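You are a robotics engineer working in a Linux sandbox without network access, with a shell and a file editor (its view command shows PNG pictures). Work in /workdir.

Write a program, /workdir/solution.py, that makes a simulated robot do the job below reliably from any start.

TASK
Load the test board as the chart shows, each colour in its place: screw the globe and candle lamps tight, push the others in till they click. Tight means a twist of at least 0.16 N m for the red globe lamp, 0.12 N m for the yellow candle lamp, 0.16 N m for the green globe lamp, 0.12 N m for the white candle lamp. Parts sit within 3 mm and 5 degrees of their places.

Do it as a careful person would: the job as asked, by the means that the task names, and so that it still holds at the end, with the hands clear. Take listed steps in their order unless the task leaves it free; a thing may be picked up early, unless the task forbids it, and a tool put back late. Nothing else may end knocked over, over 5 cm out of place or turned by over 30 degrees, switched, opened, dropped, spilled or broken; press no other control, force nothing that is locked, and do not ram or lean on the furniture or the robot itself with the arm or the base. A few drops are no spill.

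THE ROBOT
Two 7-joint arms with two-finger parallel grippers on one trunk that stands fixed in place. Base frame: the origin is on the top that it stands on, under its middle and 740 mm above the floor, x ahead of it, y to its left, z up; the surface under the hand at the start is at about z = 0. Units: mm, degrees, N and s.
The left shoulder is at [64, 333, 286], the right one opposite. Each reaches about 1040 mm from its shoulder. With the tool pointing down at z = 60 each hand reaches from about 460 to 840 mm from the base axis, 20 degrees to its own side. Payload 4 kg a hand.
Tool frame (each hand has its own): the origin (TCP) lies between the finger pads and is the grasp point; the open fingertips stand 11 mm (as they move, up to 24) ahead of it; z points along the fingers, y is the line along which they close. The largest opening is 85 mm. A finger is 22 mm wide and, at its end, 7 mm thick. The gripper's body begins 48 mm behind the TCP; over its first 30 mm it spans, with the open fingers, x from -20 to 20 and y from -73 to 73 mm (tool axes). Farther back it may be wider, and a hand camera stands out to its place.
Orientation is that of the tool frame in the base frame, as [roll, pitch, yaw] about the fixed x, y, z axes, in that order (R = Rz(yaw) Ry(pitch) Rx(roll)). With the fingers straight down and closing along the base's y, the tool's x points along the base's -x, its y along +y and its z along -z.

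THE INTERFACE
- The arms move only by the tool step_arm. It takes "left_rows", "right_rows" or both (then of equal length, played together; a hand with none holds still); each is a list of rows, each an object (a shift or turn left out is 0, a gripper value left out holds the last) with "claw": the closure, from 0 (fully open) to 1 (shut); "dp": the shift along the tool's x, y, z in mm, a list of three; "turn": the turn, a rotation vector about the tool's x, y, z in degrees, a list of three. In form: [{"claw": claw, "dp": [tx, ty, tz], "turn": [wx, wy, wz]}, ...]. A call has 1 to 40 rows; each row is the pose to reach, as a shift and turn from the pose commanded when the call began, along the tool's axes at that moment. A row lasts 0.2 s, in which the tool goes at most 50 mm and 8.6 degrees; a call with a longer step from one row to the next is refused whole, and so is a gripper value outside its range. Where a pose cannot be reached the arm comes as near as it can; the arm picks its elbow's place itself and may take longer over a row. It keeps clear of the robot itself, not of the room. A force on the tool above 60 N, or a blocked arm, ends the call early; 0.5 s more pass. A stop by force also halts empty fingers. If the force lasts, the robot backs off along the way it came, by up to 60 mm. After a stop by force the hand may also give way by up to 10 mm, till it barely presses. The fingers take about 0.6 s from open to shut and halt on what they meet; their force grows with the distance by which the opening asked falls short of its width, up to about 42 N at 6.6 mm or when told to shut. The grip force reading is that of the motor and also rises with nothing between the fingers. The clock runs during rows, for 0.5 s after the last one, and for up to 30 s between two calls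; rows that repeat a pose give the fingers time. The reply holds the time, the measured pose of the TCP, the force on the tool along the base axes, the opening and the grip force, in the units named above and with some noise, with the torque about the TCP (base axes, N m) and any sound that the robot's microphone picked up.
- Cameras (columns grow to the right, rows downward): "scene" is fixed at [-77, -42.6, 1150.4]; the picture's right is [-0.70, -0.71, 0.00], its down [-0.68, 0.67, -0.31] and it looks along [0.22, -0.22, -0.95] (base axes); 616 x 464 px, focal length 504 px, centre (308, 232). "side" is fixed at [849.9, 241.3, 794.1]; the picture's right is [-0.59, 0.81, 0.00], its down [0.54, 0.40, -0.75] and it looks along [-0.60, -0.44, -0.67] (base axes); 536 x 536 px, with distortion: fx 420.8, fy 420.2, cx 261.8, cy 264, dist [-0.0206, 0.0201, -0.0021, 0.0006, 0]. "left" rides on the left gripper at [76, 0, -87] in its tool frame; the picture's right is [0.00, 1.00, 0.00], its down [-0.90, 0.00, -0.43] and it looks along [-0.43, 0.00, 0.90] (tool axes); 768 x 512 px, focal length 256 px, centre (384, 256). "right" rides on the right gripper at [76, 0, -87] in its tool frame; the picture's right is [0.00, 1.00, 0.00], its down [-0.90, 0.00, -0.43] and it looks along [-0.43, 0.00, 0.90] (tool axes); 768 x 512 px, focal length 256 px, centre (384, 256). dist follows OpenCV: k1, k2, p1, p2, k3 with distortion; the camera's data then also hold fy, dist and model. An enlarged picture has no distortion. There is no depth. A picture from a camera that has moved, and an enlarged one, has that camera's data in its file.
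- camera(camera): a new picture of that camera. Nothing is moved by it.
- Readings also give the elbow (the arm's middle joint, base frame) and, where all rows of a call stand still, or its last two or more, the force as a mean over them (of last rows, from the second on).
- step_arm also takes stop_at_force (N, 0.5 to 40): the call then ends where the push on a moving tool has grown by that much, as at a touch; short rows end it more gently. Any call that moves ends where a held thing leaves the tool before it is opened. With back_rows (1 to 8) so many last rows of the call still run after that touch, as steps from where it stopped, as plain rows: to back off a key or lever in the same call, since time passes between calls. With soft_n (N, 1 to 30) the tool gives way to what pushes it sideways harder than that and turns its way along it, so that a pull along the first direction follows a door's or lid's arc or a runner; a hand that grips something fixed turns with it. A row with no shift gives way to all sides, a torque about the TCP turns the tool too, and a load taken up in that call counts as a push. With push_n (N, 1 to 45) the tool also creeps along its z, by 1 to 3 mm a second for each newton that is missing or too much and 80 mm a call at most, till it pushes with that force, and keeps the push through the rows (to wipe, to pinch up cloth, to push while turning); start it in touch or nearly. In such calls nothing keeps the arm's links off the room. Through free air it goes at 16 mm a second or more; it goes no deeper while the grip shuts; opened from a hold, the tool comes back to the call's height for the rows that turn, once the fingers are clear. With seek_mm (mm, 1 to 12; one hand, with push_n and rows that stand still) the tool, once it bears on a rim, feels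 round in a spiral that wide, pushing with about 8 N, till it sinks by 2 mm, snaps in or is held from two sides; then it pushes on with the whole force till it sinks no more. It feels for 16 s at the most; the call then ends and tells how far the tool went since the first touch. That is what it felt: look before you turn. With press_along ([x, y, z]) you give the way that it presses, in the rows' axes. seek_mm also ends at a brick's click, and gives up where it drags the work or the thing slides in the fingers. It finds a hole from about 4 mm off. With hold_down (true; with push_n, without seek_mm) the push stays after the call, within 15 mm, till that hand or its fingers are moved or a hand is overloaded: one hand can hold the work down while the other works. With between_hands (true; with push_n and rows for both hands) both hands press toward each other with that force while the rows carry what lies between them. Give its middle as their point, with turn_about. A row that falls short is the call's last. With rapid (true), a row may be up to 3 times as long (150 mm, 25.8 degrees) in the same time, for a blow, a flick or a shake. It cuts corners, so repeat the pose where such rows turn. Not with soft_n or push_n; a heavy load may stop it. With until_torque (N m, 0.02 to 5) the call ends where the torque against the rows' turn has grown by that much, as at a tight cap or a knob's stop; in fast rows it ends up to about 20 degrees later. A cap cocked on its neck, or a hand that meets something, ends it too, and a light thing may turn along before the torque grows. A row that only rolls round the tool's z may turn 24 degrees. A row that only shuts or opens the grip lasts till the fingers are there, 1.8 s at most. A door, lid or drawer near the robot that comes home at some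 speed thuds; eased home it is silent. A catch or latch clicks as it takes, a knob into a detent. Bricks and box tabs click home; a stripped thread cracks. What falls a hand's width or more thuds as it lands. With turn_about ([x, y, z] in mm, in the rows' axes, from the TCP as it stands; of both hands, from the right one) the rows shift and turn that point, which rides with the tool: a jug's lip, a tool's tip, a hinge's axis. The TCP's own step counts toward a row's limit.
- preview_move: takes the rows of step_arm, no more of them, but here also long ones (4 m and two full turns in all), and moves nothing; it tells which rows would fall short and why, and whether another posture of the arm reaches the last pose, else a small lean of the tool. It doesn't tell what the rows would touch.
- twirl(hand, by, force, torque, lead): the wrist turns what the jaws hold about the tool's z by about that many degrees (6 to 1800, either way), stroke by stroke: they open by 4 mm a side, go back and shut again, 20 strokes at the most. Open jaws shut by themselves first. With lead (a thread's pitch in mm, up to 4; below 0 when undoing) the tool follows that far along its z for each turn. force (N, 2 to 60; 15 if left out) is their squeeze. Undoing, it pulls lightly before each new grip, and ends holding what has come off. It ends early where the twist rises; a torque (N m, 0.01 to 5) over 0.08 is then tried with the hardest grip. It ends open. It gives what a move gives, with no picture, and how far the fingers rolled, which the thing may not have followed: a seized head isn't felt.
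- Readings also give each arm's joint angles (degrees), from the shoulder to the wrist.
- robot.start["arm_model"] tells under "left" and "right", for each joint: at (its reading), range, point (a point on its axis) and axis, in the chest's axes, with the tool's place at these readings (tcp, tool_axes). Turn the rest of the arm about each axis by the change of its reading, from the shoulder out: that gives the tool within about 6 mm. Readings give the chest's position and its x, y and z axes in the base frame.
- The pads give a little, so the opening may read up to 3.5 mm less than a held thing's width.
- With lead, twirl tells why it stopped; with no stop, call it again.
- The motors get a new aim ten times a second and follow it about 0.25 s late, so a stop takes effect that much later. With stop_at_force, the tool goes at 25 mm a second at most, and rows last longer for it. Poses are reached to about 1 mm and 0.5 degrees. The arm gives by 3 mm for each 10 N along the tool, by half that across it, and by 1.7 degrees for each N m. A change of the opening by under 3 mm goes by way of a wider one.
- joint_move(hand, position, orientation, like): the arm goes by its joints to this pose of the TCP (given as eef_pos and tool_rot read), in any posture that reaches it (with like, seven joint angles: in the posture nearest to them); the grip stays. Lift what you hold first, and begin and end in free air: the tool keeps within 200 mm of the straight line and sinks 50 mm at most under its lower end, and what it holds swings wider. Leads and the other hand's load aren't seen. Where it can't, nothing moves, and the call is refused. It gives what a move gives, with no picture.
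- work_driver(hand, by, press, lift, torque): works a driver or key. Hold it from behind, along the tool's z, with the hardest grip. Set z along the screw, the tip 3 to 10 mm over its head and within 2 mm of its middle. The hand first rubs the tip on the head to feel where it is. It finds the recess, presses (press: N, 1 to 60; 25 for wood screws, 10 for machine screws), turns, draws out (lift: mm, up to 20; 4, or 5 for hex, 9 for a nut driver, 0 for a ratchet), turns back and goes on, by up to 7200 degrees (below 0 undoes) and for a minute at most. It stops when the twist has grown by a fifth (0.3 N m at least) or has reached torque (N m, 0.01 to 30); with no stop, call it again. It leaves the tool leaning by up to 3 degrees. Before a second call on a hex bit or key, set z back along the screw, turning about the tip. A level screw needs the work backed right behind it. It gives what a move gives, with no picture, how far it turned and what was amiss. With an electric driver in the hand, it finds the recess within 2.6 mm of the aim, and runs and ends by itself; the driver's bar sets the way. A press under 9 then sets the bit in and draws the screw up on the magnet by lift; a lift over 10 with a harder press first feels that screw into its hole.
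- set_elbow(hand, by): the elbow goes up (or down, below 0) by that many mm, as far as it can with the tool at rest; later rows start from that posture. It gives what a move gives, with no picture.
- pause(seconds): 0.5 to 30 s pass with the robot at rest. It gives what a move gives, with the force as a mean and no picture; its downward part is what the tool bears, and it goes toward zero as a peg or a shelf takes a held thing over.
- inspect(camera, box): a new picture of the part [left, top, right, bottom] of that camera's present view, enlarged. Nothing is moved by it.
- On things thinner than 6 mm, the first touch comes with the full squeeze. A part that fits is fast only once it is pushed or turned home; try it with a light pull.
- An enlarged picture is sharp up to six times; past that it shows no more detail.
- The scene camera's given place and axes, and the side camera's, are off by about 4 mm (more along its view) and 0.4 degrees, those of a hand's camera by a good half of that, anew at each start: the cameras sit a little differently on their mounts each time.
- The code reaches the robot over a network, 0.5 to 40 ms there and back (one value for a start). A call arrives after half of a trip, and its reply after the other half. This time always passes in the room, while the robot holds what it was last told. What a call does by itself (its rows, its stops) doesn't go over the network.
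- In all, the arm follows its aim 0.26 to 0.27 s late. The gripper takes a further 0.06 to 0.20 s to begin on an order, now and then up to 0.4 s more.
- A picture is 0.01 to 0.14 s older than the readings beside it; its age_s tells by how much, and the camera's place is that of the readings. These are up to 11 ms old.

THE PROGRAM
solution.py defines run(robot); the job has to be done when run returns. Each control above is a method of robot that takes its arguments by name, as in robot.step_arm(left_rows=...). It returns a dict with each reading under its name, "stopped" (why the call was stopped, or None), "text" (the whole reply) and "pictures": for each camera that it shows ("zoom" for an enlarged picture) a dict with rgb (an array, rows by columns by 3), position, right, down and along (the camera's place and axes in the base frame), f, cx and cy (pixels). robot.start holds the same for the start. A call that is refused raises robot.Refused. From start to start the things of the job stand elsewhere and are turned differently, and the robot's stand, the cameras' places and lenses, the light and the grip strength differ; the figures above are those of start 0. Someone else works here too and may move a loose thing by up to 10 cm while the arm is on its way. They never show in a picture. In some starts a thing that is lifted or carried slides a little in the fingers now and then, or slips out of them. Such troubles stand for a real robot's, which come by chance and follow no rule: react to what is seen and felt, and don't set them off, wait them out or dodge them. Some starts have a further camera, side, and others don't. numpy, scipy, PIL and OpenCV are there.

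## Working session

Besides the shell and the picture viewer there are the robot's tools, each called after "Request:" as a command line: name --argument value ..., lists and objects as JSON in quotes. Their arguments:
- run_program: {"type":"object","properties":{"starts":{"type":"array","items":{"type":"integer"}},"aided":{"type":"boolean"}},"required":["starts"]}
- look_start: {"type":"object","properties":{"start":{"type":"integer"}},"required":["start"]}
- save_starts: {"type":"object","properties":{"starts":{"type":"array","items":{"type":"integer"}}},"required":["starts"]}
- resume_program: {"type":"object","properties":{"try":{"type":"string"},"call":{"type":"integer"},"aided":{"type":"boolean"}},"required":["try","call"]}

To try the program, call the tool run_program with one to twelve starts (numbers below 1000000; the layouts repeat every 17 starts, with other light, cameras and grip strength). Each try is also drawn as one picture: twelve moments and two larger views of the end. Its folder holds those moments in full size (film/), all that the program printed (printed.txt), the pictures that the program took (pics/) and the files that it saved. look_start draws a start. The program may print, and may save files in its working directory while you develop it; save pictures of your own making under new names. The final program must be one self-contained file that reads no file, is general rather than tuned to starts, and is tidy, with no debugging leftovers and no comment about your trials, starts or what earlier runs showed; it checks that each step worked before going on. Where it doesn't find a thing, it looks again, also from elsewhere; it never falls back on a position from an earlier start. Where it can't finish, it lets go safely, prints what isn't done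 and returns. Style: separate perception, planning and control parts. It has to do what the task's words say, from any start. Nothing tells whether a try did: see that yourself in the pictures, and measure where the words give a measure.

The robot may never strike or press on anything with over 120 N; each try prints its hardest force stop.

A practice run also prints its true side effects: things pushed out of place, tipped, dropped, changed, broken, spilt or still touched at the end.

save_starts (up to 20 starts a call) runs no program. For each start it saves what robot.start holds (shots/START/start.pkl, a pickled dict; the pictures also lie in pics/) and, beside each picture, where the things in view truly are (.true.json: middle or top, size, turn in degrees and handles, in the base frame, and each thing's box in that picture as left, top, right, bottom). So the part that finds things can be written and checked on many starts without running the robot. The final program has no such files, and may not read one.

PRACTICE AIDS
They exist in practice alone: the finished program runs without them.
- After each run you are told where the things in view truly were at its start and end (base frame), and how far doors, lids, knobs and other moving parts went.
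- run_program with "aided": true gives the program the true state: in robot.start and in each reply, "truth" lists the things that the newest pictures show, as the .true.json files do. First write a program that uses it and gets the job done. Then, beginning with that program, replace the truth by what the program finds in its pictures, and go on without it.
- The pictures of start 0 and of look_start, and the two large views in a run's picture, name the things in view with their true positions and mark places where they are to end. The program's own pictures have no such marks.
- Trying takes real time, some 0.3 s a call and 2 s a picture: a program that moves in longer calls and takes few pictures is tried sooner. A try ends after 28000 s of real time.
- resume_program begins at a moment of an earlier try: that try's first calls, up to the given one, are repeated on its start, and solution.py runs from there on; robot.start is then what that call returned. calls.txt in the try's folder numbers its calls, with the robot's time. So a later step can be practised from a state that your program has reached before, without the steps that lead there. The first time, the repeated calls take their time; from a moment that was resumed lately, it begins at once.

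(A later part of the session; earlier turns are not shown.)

```bash
cd /workdir; cat src/0*.py src/1*.py
```

```text
"""Loads a lamp test board as its chart shows, with two arms and their hand cameras.

Parts of this file: geometry and the shapes of things, perception, planning, control, the job.
Lengths are in mm, angles in degrees, and a pose is a 4 x 4 matrix in the robot's base frame.
"""
import collections
import copy
import dataclasses
import functools
import heapq
import itertools
from dataclasses import dataclass, field

import cv2
import numpy as np
from scipy import ndimage
from scipy.optimize import least_squares
from scipy.spatial import ConvexHull
from scipy.spatial.transform import Rotation

# ======================================================================================
# Geometry
# ======================================================================================

X_AXIS, Y_AXIS, UP = np.eye(3)
SIDES = ("left", "right")


def first(pair):
    return pair[0]


def norm(v):
    return np.linalg.norm(v, axis=-1)


def unit(v):
    return v / np.maximum(norm(v), 1e-9)[..., None]


def wrap(angle, period=360.0):
    return (angle + period / 2) % period - period / 2


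def heading(v):
    return np.degrees(np.arctan2(v[..., 1], v[..., 0]))


def angle_between(a, b):
    return np.degrees(np.arccos(np.clip((unit(a) * unit(b)).sum(-1), -1, 1)))


def pose(position=(0, 0, 0), axes=np.eye(3)):
    result = np.eye(4)
    result[:3, :3], result[:3, 3] = axes, position
    return result


def turn(vector, about=(0, 0, 0)):
    """The turn by a rotation vector about a point."""
    axes = cv2.Rodrigues(np.radians(np.asarray(vector, float)))[0]
    return pose(about - axes @ about, axes)


def turn_vector(T):
    return Rotation.from_matrix(T[:3, :3]).as_rotvec(degrees=True)


def swing(a, b):
    """Rotation vector of the smallest turn that takes direction a to b."""
    axis = np.cross(a, b)
    return unit(axis if norm(axis) > 1e-9 else np.cross(a, (0.3, 0.5, 0.8))) * angle_between(a, b)


def flat_pose(x, y, yaw=0.0, z=0.0):
    return pose((x, y, z)) @ turn(UP * yaw)


def raised(T, height):
    return pose(UP * height) @ T


def inverse(T):
    return pose(-T[:3, 3] @ T[:3, :3], T[:3, :3].T)


def place(T, points):
    """Points given in the frame T (or in each of a stack of frames), in the outer frame."""
    points = np.asarray(points, float)
    shift = T[..., :3, 3]
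    return points @ np.swapaxes(T[..., :3, :3], -1, -2) + (shift if points.ndim == 1 else shift[..., None, :])


def grid(*axes):
    return np.stack(np.meshgrid(*axes, indexing="ij"), -1).reshape(-1, len(axes)).astype(float)


def spaced(low, high, step):
    return np.linspace(low, high, int(np.ceil((high - low) / step)) + 1)


@dataclass(eq=False)
class Solid:
    """A box or a cylinder along its z, grown all round by a radius."""
    pose: np.ndarray
    half: tuple
    radius: float = 0.0
    round: bool = False

    def moved(self, T):
        return Solid(T @ self.pose, self.half, self.radius, self.round)

    def distance(self, points):
        local = np.abs((points - self.pose[:3, 3]) @ self.pose[:3, :3])
        if self.round:
            beyond = np.stack([norm(local[..., :2]) - self.half[0], local[..., 2] - self.half[2]], -1)
        else:
            beyond = local - self.half
        return norm(np.maximum(beyond, 0)) + np.minimum(beyond.max(-1), 0) - self.radius

    def corners(self):
        """Points whose convex hull is the solid, or a little more."""
        if self.round or self.radius:
            around = np.radians(np.arange(0, 360, 22.5))
            r, h = self.half[0] + self.radius, self.half[2] + 0.7 * self.radius
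            return place(self.pose, [(r * np.cos(a), r * np.sin(a), z) for a in around for z in (-h, h)])
        return place(self.pose, grid(*[(-h, h) for h in self.half]))


def box(x, y, z):
    """The box between two bounds on each axis."""
    bounds = np.array([x, y, z], float)
    return Solid(pose(bounds.mean(1)), tuple(np.ptp(bounds, axis=1) / 2))


def cylinder(radius, z, x=0.0, y=0.0):
    return Solid(pose((x, y, np.mean(z))), (radius, radius, np.ptp(z) / 2), round=True)


def rod(a, b, radius):
    along = np.subtract(b, a)
    return Solid(pose(np.add(a, b) / 2) @ turn(swing(UP, along)), (0, 0, norm(along) / 2), radius)


class Obstacles:
    """A set of solids that tells how far points are from them."""

    def __init__(self, solids):
        self.solids = list(solids)
        centres = np.array([s.pose[:3, 3] for s in self.solids]).reshape(-1, 3)
        reach = np.array([np.abs(s.pose[:3, :3]) @ s.half + s.radius for s in self.solids]).reshape(-1, 3)
        self.low, self.high = centres - reach, centres + reach

    def distance(self, points, limit=30.0):
        """The distance of each point from the nearest solid, up to a limit."""
        flat = points.reshape(-1, 3)
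        result = np.full(len(flat), float(limit))
        x, y, z = np.ascontiguousarray(flat.T)
        near = (self.low - limit < flat.max(0)).all(1) & (self.high + limit > flat.min(0)).all(1)
        for i in np.flatnonzero(near):
            low, high = self.low[i] - limit, self.high[i] + limit
            close = np.flatnonzero((z < high[2]) & (y > low[1]) & (y < high[1]) & (x > low[0]) & (x < high[0]))
            if len(close):
                result[close] = np.minimum(result[close], self.solids[i].distance(flat[close]))
        return result.reshape(points.shape[:-1])

    def hides(self, eye, points):
        """Whether a solid lies between an eye (or each of a column of eyes) and each of the points."""
        shares = np.linspace(0, 1, 60)[1:-1, None] ** 1.5
        return (self.distance(points[..., None, :] + shares * (eye - points)[..., None, :], 1.0) < 0).any(-1)


# ======================================================================================
# The shapes of the lamps, of the things around them and of the robot's hands
# ======================================================================================

@dataclass(eq=False)
class Piece:
    """A convex piece of a lamp. Its finish is a colour's name, or "own" for the lamp's colour."""
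    finish: str
    corners: np.ndarray
    solids: list

    def hull(self):
        return ConvexHull(self.corners)

    def contains(self, points):
        return (points @ self.hull.equations[:, :3].T + self.hull.equations[:, 3]).max(1) < 0


def lathed(finish, profile, x=0.0):
    """A round piece, given by (height, radius) pairs."""
    around = np.radians(np.arange(0, 360, 10))
    corners = np.array([(x + r * np.cos(a), r * np.sin(a), z) for z, r in profile for a in around])
    heights, radii = np.transpose(profile)
    cuts = spaced(heights[0], heights[-1], 9.0 if np.ptp(radii) > 5 else 100.0)
    solids = [cylinder(np.interp(np.linspace(a, b, 5), heights, radii).max(), (a, b), x)
              for a, b in zip(cuts, cuts[1:])]
    return Piece(finish, corners, solids)


def block(finish, length, width, heights, x=0.0, rounding=0.0):
    solid = box((x - length / 2, x + length / 2), (-width / 2, width / 2), heights)
    outward = unit(grid(*[(0, 1, 2)] * 3)[1:]) if rounding else np.zeros((1, 3))
    corners = (solid.half + rounding * (outward - 1)) * grid(*[(-1, 1)] * 3)[:, None]
    return Piece(finish, place(solid.pose, corners.reshape(-1, 3)), [solid])


@dataclass(eq=False)
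class Hold:
    """Where the jaws can close on a lamp."""
    width: float
    heights: tuple              # along the lamp, the best first
    directions: tuple = ()      # from the lamp's x, where its shape sets them
    flat: bool = False          # whether the jaws turn the lamp until its flats lie on them
    cost: float = 0.0


@dataclass(eq=False)
class Kind:
    """A type of lamp. Its frame starts at the tip of its base: z runs to its top, x along its plug."""
    name: str
    colours: tuple
    pieces: list
    holds: list
    socket_top: float
    socket_half: tuple      # outer half sizes of the socket, across and along the board
    lead: float = 0.0       # of its thread; 0 for a lamp that is pushed in
    tight: float = 0.0      # the least twist that counts as tight, N m
    plug_top: float = 0.0   # of a round lamp whose turn shows only in its plug

    def corners(self):
        return np.vstack([piece.corners for piece in self.pieces])

    def length(self):
        return self.corners[:, 2].max()

    def heart(self):
        """The middle of the largest piece that has the lamp's colour."""
        own = max((p.corners for p in self.pieces if p.finish == "own"), key=lambda c: np.ptp(c, axis=0).prod())
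        return UP * (0.6 * own[:, 2].min() + 0.4 * own[:, 2].max())

    def solids(self):
        return [solid for piece in self.pieces for solid in piece.solids]

    def surface(self):
        """Points spread evenly over its surface, with the outward direction and the finish at each."""
        random, parts = np.random.default_rng(0), []
        for piece in self.pieces:
            triangles = piece.corners[piece.hull.simplices]
            areas = norm(np.cross(triangles[:, 1] - triangles[:, 0], triangles[:, 2] - triangles[:, 0])) / 2
            picked = random.choice(len(areas), int(areas.sum() / 2), p=areas / areas.sum())
            points = np.einsum("nk,nkj->nj", random.dirichlet((1, 1, 1), len(picked)), triangles[picked])
            normals = piece.hull.equations[picked, :3]
            bare = ~np.any([other.contains(points + 0.5 * normals) for other in self.pieces], axis=0)
            parts.append((points[bare], normals[bare], np.full(bare.sum(), piece.finish, object)))
        points, normals, finishes = map(np.concatenate, zip(*parts))
        picked, distance = [], np.full(len(points), np.inf)
        while len(picked) < 160:
            picked.append(distance.argmax())
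            distance = np.minimum(distance, norm(points - points[picked[-1]]))
        return points[picked], normals[picked], finishes[picked]

    def skin(self):
        """Points for collision checks."""
        return np.vstack([self.surface[0], self.corners[::7]])


GLOBE = Kind(
    "globe", ("red", "green"),
    [lathed("metal", [(0, 4.5), (1.5, 5.5), (4, 9), (7, 12), (8.5, 13), (26, 13)]),
     lathed("own", [(26, 13), (32, 13.7)]),
     lathed("own", [(32, 13.7), (40, 15.5)]),
     lathed("own", [(40, 15.5), (47, 19)]),
     lathed("own", [(47, 19), (55, 22.7), (59.5, 24), (64, 24.2), (69.5, 23), (74.5, 20.9), (79.5, 17.5),
                    (85, 11.3), (87.3, 5.5), (88, 0.1)])],
    holds=[Hold(48.5, (63.5,))], socket_top=50.0, socket_half=(21, 21), lead=3.6, tight=0.16)
CANDLE = Kind(
    "candle", ("yellow", "white"),
    [lathed("metal", [(0, 3), (3, 4.3), (6, 6.3), (8, 6.9), (23, 6.9)]),
     lathed("own", [(23, 8.2), (29, 10.3)]),
     lathed("own", [(29, 10.3), (37, 15), (44, 17), (50, 17.5), (58, 17), (66, 15.2), (75, 12.2), (84.3, 8.4),
                    (91.2, 4.8), (93.6, 3.1), (94.5, 0.5)])],
    holds=[Hold(34.5, (51,))], socket_top=49.0, socket_half=(15, 15), lead=2.8, tight=0.12)
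TUBE = Kind(
    "tube", ("black", "teal"),
    [block("own", 15.6, 12.3, (0, 16)), block("own", 32, 17.6, (16, 36.5), rounding=3.8)]
    + [lathed("white", [(36.3, 6.05), (95, 6.05), (98, 5.3), (100.2, 3.1), (101, 0.1)], x) for x in (-7.2, 7.2)],
    holds=[Hold(12.4, (78, 60), (90, 270), flat=True), Hold(27, (78, 60), (0, 180), cost=0.5),
           Hold(32.4, (33,), (0, 180), flat=True, cost=0.5)],
    socket_top=43.5, socket_half=(12, 19))
CAPSULE = Kind(
    "capsule", ("pink", "purple"),
    [block("white", 13, 5, (0, 12.5)), lathed("white", [(12.5, 8.4), (24, 8.4)]),
     lathed("own", [(24, 8), (50, 8), (53.5, 7.3), (56.2, 5.2), (57.6, 2.6), (58, 0.1)])],
    holds=[Hold(16.4, (41, 46))], socket_top=40.6, socket_half=(9, 13), plug_top=12.0)
SPOT = Kind(
    "spot", ("blue", "orange"),
    [block("metal", 1.6, 1.6, (0, 7), x) for x in (-2.65, 2.65)]
    + [block("white", 15.6, 9.8, (7.4, 18)), lathed("mirror", [(17.8, 9.3), (25.6, 16.9), (34, 21.4), (39.5, 24)]),
       lathed("own", [(39.5, 25.1), (46.4, 25.1)]), lathed("metal", [(46.4, 25), (47, 25)]),
       lathed("own", [(47, 22.3), (47.1, 22.3)])],
    holds=[Hold(48.3, (43.5,), tuple(range(15, 360, 30)), flat=True)],
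    socket_top=43.0, socket_half=(11, 14), plug_top=17.0)
KINDS = (GLOBE, CANDLE, SPOT, CAPSULE, TUBE)
TWIN = {a: b for kind in KINDS for a, b in (kind.colours, kind.colours[::-1])}     # the other colour of the same kind

# The board's frame: x from its front row to its back row, y to the left along the rows.
BOARD_HALF, BOARD_TOP = (80.0, 187.5), 22.0
SEAT_HEIGHT = 28.0      # of the tip of a lamp that is home
THREAD_TURNS = 3.0      # from where a thread takes to where it is home
SOCKETS = ([(kind, -38.0, 150.0 - 60 * i) for i, kind in enumerate((TUBE, CAPSULE, SPOT, CAPSULE, SPOT, TUBE))]
           + [(kind, 38.0, 126.0 - 84 * i) for i, kind in enumerate((GLOBE, CANDLE, GLOBE, CANDLE))])
BOARD_SOLIDS = [box((-BOARD_HALF[0], BOARD_HALF[0]), (-BOARD_HALF[1], BOARD_HALF[1]), (0, BOARD_TOP))]
SOCKET_SOLIDS = [cylinder(k.socket_half[0], (BOARD_TOP, k.socket_top), x, y) if k.lead else
                 box((x - k.socket_half[0], x + k.socket_half[0]), (y - k.socket_half[1], y + k.socket_half[1]),
                     (BOARD_TOP, k.socket_top)) for k, x, y in SOCKETS]

# The chart is an A3 sheet on a slanted stand. On the sheet x runs up the slope and y to the left.
SHEET = pose((-97, 0, 0)) @ turn(Y_AXIS * -60)
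SHEET_X, SHEET_Y = (8.0, 305.0), (-210.0, 210.0)
CHART_SOLIDS = [box((-2, 308), SHEET_Y, (-70, 1)).moved(SHEET), box((-15, 105), SHEET_Y, (0, 140))]
CHART_CELLS = ([({TUBE: 86.0, CAPSULE: 102.0, SPOT: 107.0}[kind], y * 1.067) for kind, _, y in SOCKETS[:6]]
               + [(221.0, y * 1.067) for _, _, y in SOCKETS[6:]])      # the drawing for each socket

CARRIER_HALF, CARRIER_TOP = (66.0, 92.0), 6.0
CARRIER_HOLDERS = ((37, -60, 20), (37, 0, 14), (37, 60, 20), (-34, -35, 14), (-34, 35, 14))
CARRIER_SOLIDS = ([box((-66, 66), (-92, 92), (0, CARRIER_TOP))]
                  + [box((x - r, x + r), (y - r, y + r), (0, 25)) for x, y, r in CARRIER_HOLDERS])
CRATE_HALF, CRATE_TOP = (85.0, 130.0), 90.0
CRATE_SOLIDS = [box((-85, 85), (-130, 130), (0, CRATE_TOP))]

# The trunk's post stands at the origin. The bench has a low back board, and walls may stand beside it.
POST_SOLIDS = [cylinder(51, (0, 38)), box((-46, 46), (-32, 32), (30, 58)), cylinder(30, (50, 90)),
               box((-115, 67), (-31, 31), (83, 104)), rod((-3, 0, 100), (-180, 0, 500), 24)]
BENCH_X, BENCH_HALF_WIDTH = (-100.0, 725.0), 650.0

PAD_HALF_WIDTH, PAD_LENGTH, FULL_OPENING = 11.0, 37.5, 85.0
HAND_CAMERA = pose((76, 0, -87), np.array([(0, 1, 0), (-0.9026, 0, -0.4304), (-0.4304, 0, 0.9026)]).T)
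HAND_PICTURE, HAND_FOCAL = np.array([768, 512]), 256.0


def fingertip(opening):
    """How far the fingertips stand ahead of the TCP."""
    return np.sqrt(57.0 ** 2 - (opening / 2 - 4.5) ** 2) - 32.3


def hand_parts(opening):
    """The hand as prisms in the tool frame: (x bounds, outline in y and z). The two pads come first."""
    t, h = fingertip(opening), opening / 2
    finger = [(11.0, [(h, t), (h + 7, t), (h + 7, t - PAD_LENGTH), (h, t - PAD_LENGTH)]),
              (8.0, [(h + 7, t - 5), (h + 13, t - 8), (h + 14, t - 38), (h + 7, t - 38)]),
              (19.5, [(h + 1, t - 39), (h + 13, t - 39), (19, -88), (7, -88)]),
              (14.0, [(h + 7, t - 38), (h + 20, t - 40), (h + 32, t - 52), (68 + h / 8, -68 - h / 5),
                      (64, -100), (30, -100)])]
    parts = [((-x, x), np.multiply(outline, (side, 1))) for x, outline in finger for side in (1, -1)]
    for x, y, z in (((-20, 20), 36, (-50, -80)), ((-39, 39), 39, (-75, -140)), ((-62, -39), 20, (-80, -125))):
        parts.append((x, np.array([(-y, z[0]), (y, z[0]), (y, z[1]), (-y, z[1])], float)))
    return parts


@functools.lru_cache(maxsize=None)
def hand_points(opening):
    """Points on the surface of the hand, its camera and the wrist, for collision checks."""
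    mounts = [((58, 96), 18, (-76, -116)), ((39, 60), 12, (-100, -135)), ((35, 80), 47, (-138, -180))]
    mounts = [(x, np.array([(-y, z[0]), (y, z[0]), (y, z[1]), (-y, z[1])], float)) for x, y, z in mounts]
    points = []
    for i, (x, outline) in enumerate(hand_parts(opening) + mounts):
        step = 6.0 if i < 4 else 13.0
        rim = np.vstack([np.linspace(a, b, int(norm(b - a) / step) + 1, endpoint=False)
                         for a, b in zip(outline, np.roll(outline, -1, 0))])
        face = [p for p in grid(*[spaced(a, b, step) for a, b in zip(outline.min(0), outline.max(0))])
                if cv2.pointPolygonTest(outline.astype(np.float32), tuple(p), True) > 3]
        points += [(a, *p) for a in spaced(*x, step + 2) for p in rim] + [(a, *p) for a in x for p in face]
    around = np.radians(np.arange(0, 360, 24))
    points += [(45 * np.cos(a), 45 * np.sin(a), -z) for a in around for z in range(140, 270, 20)]
    return np.array(points)


@dataclass(eq=False)
class Lamp:
    kind: Kind
    colour: str
    pose: np.ndarray = None     # None while its place is not known
    last_seen: np.ndarray = None
    socket: int = None
    threaded: bool = False      # whether its thread has taken in its socket
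    felt_home: bool = False     # whether it has clicked in or got tight
    done: bool = False
    tries: int = 0

    def __str__(self):
        return f"{self.colour} {self.kind.name} lamp"

    @property
    def points(self):
        return place(self.pose, self.kind.surface[0][:40])

    def lose(self, position=None):
        """Forgets its pose, and keeps the place near which to look for it."""
        self.last_seen = place(self.pose, self.kind.heart) if position is None else position
        self.pose, self.threaded, self.done = None, False, False


def stands(T):
    return T[2, 2] > 0.99


def straightened(T, about):
    """A pose that is nearly upright made exactly so; any other pose as it is."""
    return turn(swing(T[:3, 2], UP), place(T, about)) @ T if stands(T) else T


@dataclass(eq=False)
class World:
    """What is known about the things on the bench."""
    columns: list               # the solids on which the arms stand
    board: np.ndarray = None
    chart: np.ndarray = None
    crate: np.ndarray = None
    carriers: list = field(default_factory=list)
    lamps: list = field(default_factory=lambda: [Lamp(k, colour) for k in KINDS for colour in k.colours])

    def seat(self, lamp):
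        """The pose of a lamp that is home in its socket."""
        _, x, y = SOCKETS[lamp.socket]
        return self.board @ flat_pose(x, y, 90, SEAT_HEIGHT)

    def height_in_socket(self, lamp):
        """How far a lamp that stands in its own socket is above its seat; None if it is elsewhere."""
        offset = lamp.pose[:3, 3] - self.seat(lamp)[:3, 3]
        inside = norm(offset[:2]) < 5 and lamp.pose[2, 3] < lamp.kind.socket_top - 4 and lamp.pose[2, 2] > 0.97
        return offset[2] if inside else None

    def solids(self, without=(), socket=None, board=True):
        """All solids on the bench, leaving out some lamps, the socket with a number, or the whole board."""
        sockets = [solid for i, solid in enumerate(SOCKET_SOLIDS) if i != socket]
        things = [(self.board if board else None, BOARD_SOLIDS + sockets)]
        things += [(self.chart, CHART_SOLIDS), (self.crate, CRATE_SOLIDS)]
        things += [(carrier, CARRIER_SOLIDS) for carrier in self.carriers]
        things += [(lamp.pose, lamp.kind.solids) for lamp in self.lamps if lamp not in without]
        return POST_SOLIDS + [solid.moved(T) for T, solids in things if T is not None for solid in solids]

    def surroundings(self):
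        """The bench itself, the space beyond its left end, and space in which things not yet found may be."""
        solids = [box((-500, 1500), (-2000, 2000), (-100, 0)), box((BENCH_X[1], 800), (-2000, 2000), (0, 100))]
        if self.board is not None:
            solids.append(box((-500, 1500), self.board[1, 3] + BENCH_HALF_WIDTH + np.array([50, 500]), (0, 1500)))
        if self.chart is None:
            solids.append(box((440, 800), (-2000, 2000), (0, 270)))
        return solids
```

```bash
cd /workdir; cat src/20*.py src/22*.py src/24*.py
```

```text
# ======================================================================================
# Perception: pictures
# ======================================================================================

# Each pixel gets one of these labels. Hues: (from, to, least saturation), with the bench's mat at MAT_HUE.
MAT_HUE, MAT_VALUE = 160.0, 0.5
HUES = {"red": (-12, 15, 0.4), "orange": (16, 39, 0.3), "yellow": (39, 66, 0.35), "green": (90, 146, 0.3),
        "mat": (146, 173, 0.25), "teal": (173, 203, 0.3), "blue": (205, 245, 0.18), "purple": (252, 305, 0.2),
        "pink": (312, 348, 0.13)}
LABEL = {name: i for i, name in enumerate(("hidden", "grey", "white", "black", *HUES, "known"))}


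def weights(default=0.0, **by_label):
    """A table of values by label. Hidden pixels count nothing."""
    return np.array([0.0] + [by_label.get(name, default) for name in list(LABEL)[1:]], np.float32)


def to_hsv(rgb):
    return cv2.cvtColor(rgb.astype(np.float32), cv2.COLOR_RGB2HSV)


def camera_pose(picture):
    return pose(picture["position"], np.transpose([picture[k] for k in ("right", "down", "along")]))


@dataclass(eq=False)
class Optics:
    """What has been learnt about a camera: how it sits on its mount, and its colours."""
    mount: np.ndarray       # its given pose on the tool, or in the room
    correction: np.ndarray = field(default_factory=lambda: np.eye(4))
    gains: np.ndarray = field(default_factory=lambda: np.full(3, 1 / 255, np.float32))
    hue_shift: float = 0.0

    def balance(self, pictures):
        """Sets the gains so that pale things on the mat are neutral and the mat has its usual hue and brightness."""
        rgb = np.vstack([picture[::4, ::4] for picture in pictures]) / 255
        hue, saturation, value = np.moveaxis(to_hsv(rgb), -1, 0)
        mat = (np.abs(hue - MAT_HUE) < 22) & (saturation > 0.35) & (value > 0.2)
        if mat.mean() < 0.01:
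            return
        level = np.median(value[mat])
        pale = (saturation < 0.25) & (value > level) & (value < 0.97) & (ndimage.uniform_filter(1.0 * mat, 15) > 0.45)
        white = np.median(rgb[pale] / rgb[pale][:, 1:2], axis=0) if pale.sum() > 30 else np.ones(3)
        self.gains = (MAT_VALUE / level / white / 255).astype(np.float32)
        self.hue_shift = MAT_HUE - np.median(to_hsv(rgb / white)[mat][:, 0])

    def labels(self, rgb):
        hue, saturation, value = np.moveaxis(to_hsv(cv2.GaussianBlur(rgb * self.gains, (0, 0), 0.7)), -1, 0)
        hue = hue + self.hue_shift * (np.abs(hue - MAT_HUE) < 50)
        hue = np.where(hue > 348, hue - 360, hue)
        labels = np.full(hue.shape, LABEL["grey"], np.uint8)
        for name, (low, high, least) in HUES.items():
            labels[(hue >= low) & (hue < high) & (saturation > least)] = LABEL[name]
        mat = (labels == LABEL["mat"]).astype(np.float32)
        light = (cv2.blur(value * mat, (151, 151)) + 0.02 * MAT_VALUE) / (cv2.blur(mat, (151, 151)) + 0.02)
        labels[(labels == LABEL["grey"]) & (value > 1.33 * light)] = LABEL["white"]
        labels[(value < 0.58 * light) & (value * saturation < 0.065)] = LABEL["black"]
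        return labels


class View:
    """A picture with its camera's pose. Fingers and arms in front of the scene are labelled as hidden."""

    def __init__(self, picture, optics, arms=(), tool=np.eye(4), opening=None):
        self.rgb, self.optics, self.tool = picture["rgb"], optics, tool
        self.focal, self.centre = picture["f"], np.array([picture["cx"], picture["cy"]]) - 0.5
        self.size = np.array(self.rgb.shape[1::-1])
        shapes = [solid.corners() for solid in arms]
        for bounds, outline in () if opening is None else hand_parts(opening):
            shapes.append(place(tool, [(x, *p) for x in bounds for p in outline]))
        self.covered = self.stencil(shapes, grow=0.012 * self.focal)
        self.marked = None      # the labels without what the fixtures account for

    @property
    def pose(self):
        return self.tool @ self.optics.mount @ self.optics.correction

    @property
    def eye(self):
        return self.pose[:3, 3]

    def labels(self):
        return self.optics.labels(self.rgb) * ~self.covered

    def forget_labels(self):
        self.marked = None
        vars(self).pop("labels", None)

    def project(self, points):
        local = place(inverse(self.pose), points)
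        return self.centre + self.focal * local[..., :2] / np.maximum(local[..., 2:], 1e-3)

    def pixel_size(self, point):
        """How many mm one pixel spans at a point."""
        return max((point - self.eye) @ self.pose[:3, 2], 1.0) / self.focal

    def stencil(self, shapes, grow=0.0):
        """The pixels that convex shapes, each given by its corners, would cover."""
        mask = np.zeros(self.rgb.shape[:2], np.uint8)
        for corners in shapes:
            corners = corners[place(inverse(self.pose), corners)[:, 2] > 5]
            if len(corners) > 2:
                hull = cv2.convexHull(np.round(np.clip(self.project(corners), -2e4, 2e4)).astype(np.int32))
                cv2.fillConvexPoly(mask, hull, 1)
                if grow:
                    cv2.polylines(mask, [hull], True, 1, int(2 * grow) + 1)
        return mask > 0

    def lookup(self, pixels, image=None):
        """The labels (or the values of another image) at pixels; 0 outside the picture."""
        image = self.labels if image is None else image
        u, v = np.moveaxis(np.floor(np.clip(pixels, -9, 9999) + 0.5).astype(np.int32), -1, 0)
        inside = (u >= 0) & (v >= 0) & (u < self.size[0]) & (v < self.size[1])
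        return image[v * inside, u * inside] * inside

    def tones(self, pixels):
        """Colours at rows of pixels, as brightness and two chroma values that shadows change little."""
        rgb = cv2.remap(self.rgb, pixels.astype(np.float32), None, cv2.INTER_LINEAR) * self.optics.gains
        total = rgb.sum(-1, keepdims=True) + 0.25
        chroma = rgb @ np.array([(1.3, -1.3, 0), (-1.0, -1.0, 2.0)]).T / total
        return np.concatenate([0.8 * np.sqrt(total), chroma], -1)


# ======================================================================================
# Perception: finding things
# ======================================================================================

class Pattern:
    """Points on and around a thing, each with a table of how well the labels suit it."""

    def __init__(self, groups):
        self.points = np.vstack([points for points, _, _ in groups])
        self.tables = np.vstack([np.tile(table * share / len(points), (len(points), 1)) for points, table, share in groups])
        self.tables /= sum(share for _, _, share in groups)

    def score(self, views, poses, images=None):
        """How well the views agree with the thing in each pose: about 1 if well, 0 or less if not."""
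        scores, rows = [], np.arange(len(self.points))
        for some in np.array_split(np.asarray(poses), len(poses) * len(rows) // 200000 + 1):
            points, total, count = place(some, self.points), 0.0, 0.3
            for view, image in zip(views, images or [None] * len(views)):
                labels = view.lookup(view.project(points), image)
                total, count = total + self.tables[rows, labels], count + (labels > 0)
            scores.append((total / count).sum(-1))
        return np.concatenate(scores)


def climb(score, start, spread, pivot=(0, 0, 0), rounds=6):
    """Random search for the best pose near a start. The spread is (x, y, z, turns about them). Returns (score, pose)."""
    random, best = np.random.default_rng(0), start
    for scale in 0.7 ** np.arange(rounds):
        steps = random.normal(size=(120, 6)) * spread * scale
        steps = np.vstack([steps, -steps])
        centre = place(best, pivot)
        scores = score(nudged(best, steps, centre))
        best = nudged(best, steps[np.argsort(scores)[-15:]].mean(0, keepdims=True), centre)[0]
    return score(best[None])[0], best


def nudged(T, steps, centre):
    """A pose shifted and turned about a centre by each of some steps."""
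    turns = Rotation.from_rotvec(steps[:, 3:], degrees=True).as_matrix()
    poses = np.tile(T, (len(steps), 1, 1))
    poses[:, :3, :3] = turns @ T[:3, :3]
    poses[:, :3, 3] = turns @ (T[:3, 3] - centre) + centre + steps[:, :3]
    return poses


def distinct(points, scores, apart, count):
    """Indices of the best-scoring points that lie apart from each other."""
    scores, picked = np.array(scores, float), []
    while len(picked) < count and scores.max(initial=-np.inf) > -np.inf:
        picked.append(scores.argmax())
        scores[norm(points - points[picked[-1]]) < apart] = -np.inf
    return picked


def rectangle(half, z, step=25.0, centre=(0, 0)):
    """Points round a level rectangle."""
    xs, ys = (spaced(-h, h, step) for h in half)
    rim = np.vstack([grid(xs, ys[[0, -1]]), grid(xs[[0, -1]], ys[1:-1])]) + centre
    return np.column_stack([rim, np.full(len(rim), z)])


def socket_rim(number, inset=0.0, count=32):
    """Points round the top edge of a socket in the board's frame, with the outward direction at each."""
    kind, x, y = SOCKETS[number]
    if kind.lead:
        around = np.radians(np.arange(count) * 360 / count)
        outward = rim = np.column_stack([np.cos(around), np.sin(around)])
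    else:
        outward = np.repeat([(1, 0), (0, 1), (-1, 0), (0, -1)], count // 4, axis=0)
        rim = outward + outward[:, ::-1] * np.tile(np.linspace(-0.75, 0.75, count // 4), 4)[:, None]
    points = rim * np.subtract(kind.socket_half, inset) + (x, y)
    return np.column_stack([points, np.full(count, kind.socket_top)]), np.column_stack([outward, np.zeros(count)])


PALE = weights(-0.5, grey=1, white=1, black=0.5, mat=-1)
MAT = weights(0, grey=-0.5, white=-0.5, mat=1)
WHITE, NOT_WHITE = weights(-0.3, white=1, mat=-1), weights(0, grey=1, black=1, white=-1, mat=-1)
SOCKET_TOPS = [(np.vstack([socket_rim(i, 3, 8)[0] for i in range(len(SOCKETS))]), WHITE, 1)]
BOARD = Pattern(SOCKET_TOPS + [(rectangle(np.subtract(BOARD_HALF, 6), BOARD_TOP, 40), NOT_WHITE, 0.7),
                               (grid([0], np.arange(-160, 161, 40), [BOARD_TOP]), NOT_WHITE, 0.3),
                               (rectangle(np.add(BOARD_HALF, 12), 10, 40), MAT, 1)])
CHART = Pattern([(place(SHEET, rectangle((141, 203), 0, 40, (156, 0))), weights(-0.5, white=1, grey=0.3, mat=-1), 1),
                 (place(SHEET, np.array([(x, y, 0) for x, y in CHART_CELLS])), weights(1, white=0, grey=0, mat=-1), 1),
                 (place(SHEET, grid([-10], np.arange(-200, 201, 40), [5])), MAT, 0.5),
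                 (place(SHEET, grid(np.arange(15, 100, 20), (-220, 220), [0])), MAT, 0.5)])
CRATE = Pattern([(rectangle(np.subtract(CRATE_HALF, 8), CRATE_TOP), weights(-1, red=1), 1),
                 (rectangle(np.subtract(CRATE_HALF, 20), 5, 40), weights(-1, red=1), 0.5),
                 (rectangle(np.add(CRATE_HALF, 14), CRATE_TOP), weights(0.6, red=-1), 0.5)])
CARRIER = Pattern([(rectangle(np.subtract(CARRIER_HALF, 6), CARRIER_TOP), PALE, 1),
                   (rectangle(np.add(CARRIER_HALF, 7), CARRIER_TOP / 2), MAT, 1),
                   (np.array([(x, y, 10) for x, y, _ in CARRIER_HOLDERS]), weights(0, black=1), 0.2)])


def find_upright(pattern, views, xs, ys, yaws, least, count=1):
    """The poses of things that stand flat on the bench, searched on a grid of places and headings."""
    centres = grid(xs, ys, [0])
    poses = np.tile([turn(UP * yaw) for yaw in yaws], (len(centres), 1, 1))
    poses[:, :3, 3] = np.repeat(centres, len(yaws), axis=0)
    seeds = poses[distinct(poses[:, :3, 3], pattern.score(views, poses), 60, count + 3)]
    fits = [climb(lambda some: pattern.score(views, some), T, (10, 10, 0, 0, 0, 5)) for T in seeds]
    best = distinct(np.array([T[:3, 3] for _, T in fits]), [score for score, _ in fits], 120, count)
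    return [fits[i][1] for i in best if fits[i][0] > least]


def find_fixtures(world, views):
    """Looks for the board, the chart and the crate where they are not yet known."""
    if world.board is None:
        world.board = next(iter(find_upright(BOARD, views, range(180, 440, 20), range(-500, 501, 20),
                                             range(-30, 31, 10), 0.35)), None)
    if world.board is None:
        return
    y = int(world.board[1, 3])
    if world.chart is None:
        world.chart = next(iter(find_upright(CHART, views, range(480, 680, 20), range(y - 500, y + 500, 20),
                                             range(-30, 31, 10), 0.35)), None)
    if world.crate is None:
        world.crate = next(iter(find_upright(CRATE, views, range(400, 700, 30), range(y - 600, y + 600, 30),
                                             range(-90, 90, 22), 0.35)), None)


def find_carriers(world, views):
    y = int(world.board[1, 3])
    ys = [v for v in range(y - 560, y + 561, 25) if abs(v - y) > BOARD_HALF[1]]
    found = find_upright(CARRIER, views, range(120, 500, 25), ys, range(-90, 90, 20), 0.4, count=2)
    both_ways = [np.array([T, T @ turn(UP * 180)]) for T in found]
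    world.carriers = [poses[CARRIER.score(views, poses).argmax()] for poses in both_ways]


def read_chart(world, views):
    """Gives each lamp the socket at whose place the chart draws its colour. Returns whether all are clear."""
    patch = grid((-4, 0, 4), (-4, 0, 4), [0])
    sheet = (world.chart @ SHEET)[None]
    facing = [view for view in views if angle_between(view.eye - sheet[0, :3, 3], sheet[0, :3, 2]) < 72]
    for kind in KINDS if facing else ():
        lamps = [lamp for lamp in world.lamps if lamp.kind is kind]
        orders = list(itertools.permutations(i for i, socket in enumerate(SOCKETS) if socket[0] is kind))
        scores = [Pattern([(patch + (*CHART_CELLS[i], 0), weights(0, **{lamp.colour: 1}), 1)
                           for lamp, i in zip(lamps, order)]).score(facing, sheet)[0] for order in orders]
        if np.ptp(scores) > 0.2:
            for lamp, number in zip(lamps, orders[np.argmax(scores)]):
                lamp.socket = number
    return all(lamp.socket is not None for lamp in world.lamps)


NEUTRALS = {"white": dict(white=1, grey=0.6, black=-0.2), "black": dict(white=-0.3, grey=0.5, black=1),
            "metal": dict(white=0.5, grey=0.5, black=0.5, mat=-0.6), "mirror": dict(white=0.4, grey=0.4, black=0.4, mat=-0.1)}


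@functools.lru_cache(maxsize=None)
def suits(finish, colour):
    """How well each label suits a piece of a lamp. Glossy lamps blend their colour with that of the mat."""
    if finish == "own" and colour in HUES:
        low, high = sorted((HUES[colour][0], MAT_HUE))
        table = {name: 0.3 for name, hues in HUES.items() if low < hues[0] < high and colour != "pink"}
        table.update({"white": 0.1, "grey": 0, "known": -0.5, colour: 1})
    else:
        table = {colour: 0.1, "known": -0.1, **NEUTRALS[colour if finish == "own" else finish]}
    return weights(-0.2, **{"mat": -1, **table, **({TWIN[colour]: -0.6} if finish == "own" else {})})


def mark_known(view, world):
    """The labels of a view, with those that the bench's fixtures account for changed to known or hidden."""
    labels = view.labels.copy()
    neutral = np.isin(labels, [LABEL[name] for name in ("grey", "white", "black")])

    def covers(T, solids, grow=4.0):
        corners = [place(T, solid.corners()) for solid in solids] if T is not None else []
        return view.stencil(corners, min(grow / view.pixel_size(corners[0][0]), 20)) if corners else False

    rays = grid(*map(np.arange, labels.shape))[:, ::-1] - view.centre
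    rays = np.column_stack([rays, np.full(len(rays), view.focal)]) @ view.pose[:3, :3].T
    x, y = (view.eye[:2] + rays[:, :2] * view.eye[2] / np.maximum(-rays[:, 2:], 1e-6)).T.reshape(2, *labels.shape)
    known = (x < BENCH_X[0] + 8) | (x > BENCH_X[1] - 8) | (np.abs(y - world.board[1, 3]) > BENCH_HALF_WIDTH - 8)
    known |= covers(world.board, BOARD_SOLIDS) & (labels != LABEL["white"])
    for carrier in world.carriers:
        known |= covers(carrier, CARRIER_SOLIDS) & (labels == LABEL["grey"])
    labels[neutral & (known | covers(world.board, SOCKET_SOLIDS, 2.0))] = LABEL["known"]
    hidden = covers(world.crate, CRATE_SOLIDS, 8.0) & (neutral | (labels == LABEL["red"]))
    hidden |= covers(np.eye(4), POST_SOLIDS + world.columns) & (neutral | (labels == LABEL["blue"]))
    hidden |= covers(world.chart, CHART_SOLIDS) & (labels != LABEL["mat"])
    return labels * ~hidden


# ======================================================================================
# Perception: measuring by edges
# ======================================================================================

MOUNT_SHIFT, MOUNT_TURN = 2.0, 0.3      # about how far a camera sits off its given pose
DOUBTFUL, LIKELY, CERTAIN = 0.22, 0.4, 0.95     # merits of a lamp's pose
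POOR_FIT = 0.16                                 # share of an outline that lies on edges


@dataclass(eq=False)
class Edges:
    """Points of a model's outline in one view, and where along their normals the picture has its edges."""
    view: View
    points: np.ndarray
    normals: np.ndarray
    found: np.ndarray       # pixels
    strength: np.ndarray    # 0 where no edge was found, up to 1
    pixel_size: float

    def misses(self, T):
        """How far the outline of the model in a pose lies from the edges, in mm."""
        return ((self.view.project(place(T, self.points)) - self.found) * self.normals).sum(-1) * self.pixel_size

    def agreement(self, T):
        """For each point, from 0 to 1: whether the outline of the model in a pose lies on an edge."""
        return self.strength * np.exp(-(self.misses(T) / (0.5 + 0.5 * self.pixel_size)) ** 2)

    def residuals(self, T):
        misses = self.misses(T) / (0.2 + 0.35 * self.pixel_size)
        return 0.4 * self.strength * misses / (1 + 0.25 * misses ** 2) ** 0.25


def find_edges(view, T, points, normals, reach, rate):
    """Searches across an outline, up to a reach in mm. rate(step in tone, label inside, label outside) is 0 to 1."""
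    pixel_size = view.pixel_size(place(T, points.mean(0)))
    pace = float(np.clip(0.15 / pixel_size, 0.5, 1.5))
    half = int(max(reach / pixel_size, 1.5) / pace) + 4
    offsets = np.arange(-half, half + 1) * pace
    pixels = view.project(place(T, points))
    lines = pixels[:, None] + offsets[:, None] * normals[:, None]
    aside = normals[:, None, ::-1] * (1, -1) * pace * 1.5
    tones = sum(view.tones(lines + k * aside) for k in (-1, 0, 1)) / 3
    steps = -4.0 * ndimage.gaussian_filter1d(tones, 1.6, axis=1, order=1, mode="nearest")
    size = norm(steps)
    peaks = (size >= np.roll(size, 1, 1)) & (size > np.roll(size, -1, 1)) & (np.abs(offsets) <= (half - 3) * pace)
    apart = max(2.0, 4 * pace) * normals[:, None]
    ratings = peaks * rate(steps, view.lookup(lines - apart), view.lookup(lines + apart))
    best = (ratings * np.exp(-0.7 * (offsets / offsets[-4]) ** 2)).argmax(1).clip(1, 2 * half - 1)
    rows = np.arange(len(points))
    before, at, after = (size[rows, best + k] for k in (-1, 0, 1))
    shift = offsets[best] + pace * np.clip(0.5 * (before - after) / np.minimum(before - 2 * at + after, -1e-9), -1, 1)
    return Edges(view, points, normals, pixels + shift[:, None] * normals, ratings[rows, best], pixel_size)


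def in_sight(view, points, obstacles, margin=2.0):
    """Whether points lie in the picture with nothing in front of them."""
    pixels = view.project(points)
    around = pixels[:, None] + (3 + margin / view.pixel_size(points.mean(0))) * grid((-1, 1), (-1, 1))
    seen = (view.lookup(around) > 0).all(1)
    if seen.any():
        seen[seen] = ~obstacles.hides(view.eye, points[seen] + 2.5 * unit(view.eye - points[seen]))
    return seen


def socket_edges(view, board, obstacles, reach):
    """The far edges and the sides of the sockets' tops; in steep views their near edges too."""
    points, outward = (np.vstack(parts) for parts in zip(*map(socket_rim, range(len(SOCKETS)))))
    placed = place(board, points)
    sight = unit(placed - view.eye)
    seen = in_sight(view, placed, obstacles) & (sight[:, 2] < -0.6)
    if seen.sum() < 40:
        return None
    points, outward, placed = points[seen], outward[seen] @ board[:3, :3].T, placed[seen]
    along = unit(view.project(placed + np.cross(UP, outward)) - view.project(placed))
    normals = along[:, ::-1] * (1, -1)
    normals *= np.sign((normals * (view.project(placed + outward) - view.project(placed))).sum(1, keepdims=True))
    edges = find_edges(view, board, points, normals, reach,
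                       lambda step, inside, outside: np.tanh(np.maximum(step[..., 0] - 0.02, 0) / 0.12))
    wall = np.maximum(-(sight[seen] * outward).sum(1), 0) * 20 / edges.pixel_size
    edges.strength *= np.where((wall > 0.5) & (wall < 6), 0.2, 1.0)
    return edges


def calibrate(world, views):
    """Fits the board's pose, and how each camera sits on its mount, to the edges of the sockets."""
    cameras = list({view.optics: None for view in views})
    start, obstacles = world.board, Obstacles(world.solids(board=False))
    tops = Pattern(SOCKET_TOPS)

    def apply(values):
        for optics, v in zip(cameras, values[3:].reshape(-1, 6)):
            optics.correction = pose(v[:3] * MOUNT_SHIFT) @ turn(v[3:] * MOUNT_TURN)
        return start @ flat_pose(*values[:3])

    values = np.r_[np.zeros(3), np.ravel([np.r_[c.correction[:3, 3] / MOUNT_SHIFT, turn_vector(c.correction) / MOUNT_TURN]
                                          for c in cameras])]
    boards = [climb(lambda some: tops.score([view], some), start, (4, 4, 0, 0, 0, 0.3), rounds=5)[1] for view in views]
    for reach in (3.0, 2.0, 1.2, 1.0):
        edges = [e for view, board in zip(views, boards) if (e := socket_edges(view, board, obstacles, reach))]

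        def residuals(v):
            board = apply(v)
            return np.concatenate([v[:3] / 50, v[3:]] + [e.residuals(board) for e in edges])

        values = least_squares(residuals, values, max_nfev=10).x
        boards = [apply(values)] * len(views)
    world.board = boards[0]
    return edges


def lamp_edges(view, lamp, T, obstacles, reach):
    """The edges along the outline of a lamp and between its pieces of different finish."""
    hulls = []
    for piece in lamp.kind.pieces:
        pixels = view.project(place(T, piece.corners))
        order = cv2.convexHull(pixels.astype(np.float32), returnPoints=False)[:, 0]
        order = np.append(order, order[0])
        sides = np.diff(pixels[order], axis=0)
        hulls.append((piece, order, pixels[order], norm(sides), unit(sides)[:, ::-1] * (1, -1)))
    pixel_size, eye_height = view.pixel_size(place(T, lamp.kind.heart)), place(inverse(T), view.eye)[2]
    found = []
    for piece, order, pixels, lengths, normals in hulls:
        ends = np.r_[0, np.cumsum(lengths)]
        along = np.arange(0, ends[-1], max(1.5 / pixel_size, 2.0))
        points = np.column_stack([np.interp(along, ends, c) for c in piece.corners[order].T])
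        outward = normals[np.searchsorted(ends, along, "right") - 1]
        beyond = view.project(place(T, points)) + outward * 0.4 / pixel_size
        shown = np.ones(len(points), bool)
        for other, _, rim, _, rim_normals in hulls:
            low, high = other.corners[:, 2].min(), other.corners[:, 2].max()
            in_front = eye_height > low if low > piece.corners[0, 2] else eye_height < high
            if other is not piece and (in_front or other.finish == piece.finish):
                shown &= (beyond @ rim_normals.T - (rim[:-1] * rim_normals).sum(1)).max(1) > 0
        table = suits(piece.finish, lamp.colour)
        found.append((points[shown], outward[shown], np.tile(table, (shown.sum(), 1))))
    points, normals, tables = (np.vstack(parts) for parts in zip(*found))
    seen = in_sight(view, place(T, points), obstacles, 0.5)
    if seen.sum() < 12:
        return None
    rows, tables = np.arange(seen.sum())[:, None], tables[seen]

    def rate(step, inside, outside):
        plausible = np.clip(0.6 + 0.55 * tables[rows, inside], 0, 1) * np.where(tables[rows, outside] == 1, 0.45, 1)
        return np.tanh(np.maximum(norm(step) - 0.025, 0) / 0.1) * plausible * (outside > 0) * (inside > 0)

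    return find_edges(view, T, points[seen], normals[seen], reach, rate)


def fit_lamp(lamp, views, start, obstacles, spread, reaches=(6, 4, 2.5, 1.5, 1), axes=np.eye(3)):
    """Fits a lamp's outline to its edges. The spread tells how far the start may be off, along and about
    some axes, at the lamp's heart. Returns (share of the outline that lies on an edge, pose)."""
    centre, values, edges = place(start, lamp.kind.heart), np.zeros(6), []

    def moved(v):
        return pose(axes @ (v * spread)[:3]) @ turn(axes @ (v * spread)[3:], centre) @ start

    for reach in reaches:
        edges = [e for view in views if (e := lamp_edges(view, lamp, moved(values), obstacles, reach))]
        if not edges:
            return 0.0, start

        def residuals(v):
            T = moved(v)
            return np.concatenate([v] + [e.residuals(T) for e in edges])

        values = least_squares(residuals, values, max_nfev=6).x
    T = moved(values)
    return np.concatenate([e.agreement(T) for e in edges]).mean(), T


def visible_labels(lamp, T, view, obstacles):
    """(finish, label) at points on the side of a lamp that faces a camera; none if half of it is out of sight."""
    points, normals, finishes = lamp.kind.surface
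    points = place(T, points)
    facing = (normals @ T[:3, :3].T * unit(view.eye - points)).sum(1) > 0.35
    seen = facing & in_sight(view, points, obstacles, 0.5)
    return list(zip(finishes[seen], view.lookup(view.project(points[seen])))) if seen.sum() > 0.5 * facing.sum() else []


def colour_lead(lamp, T, views, obstacles):
    """How much better views suit a lamp's own colour than its twin's: from about -1.5 to 1.5."""
    lead = suits("own", lamp.colour) - suits("own", TWIN[lamp.colour])
    votes = [lead[label] for view in views for finish, label in visible_labels(lamp, T, view, obstacles) if finish == "own"]
    return sum(votes) / (len(votes) + 5)
```

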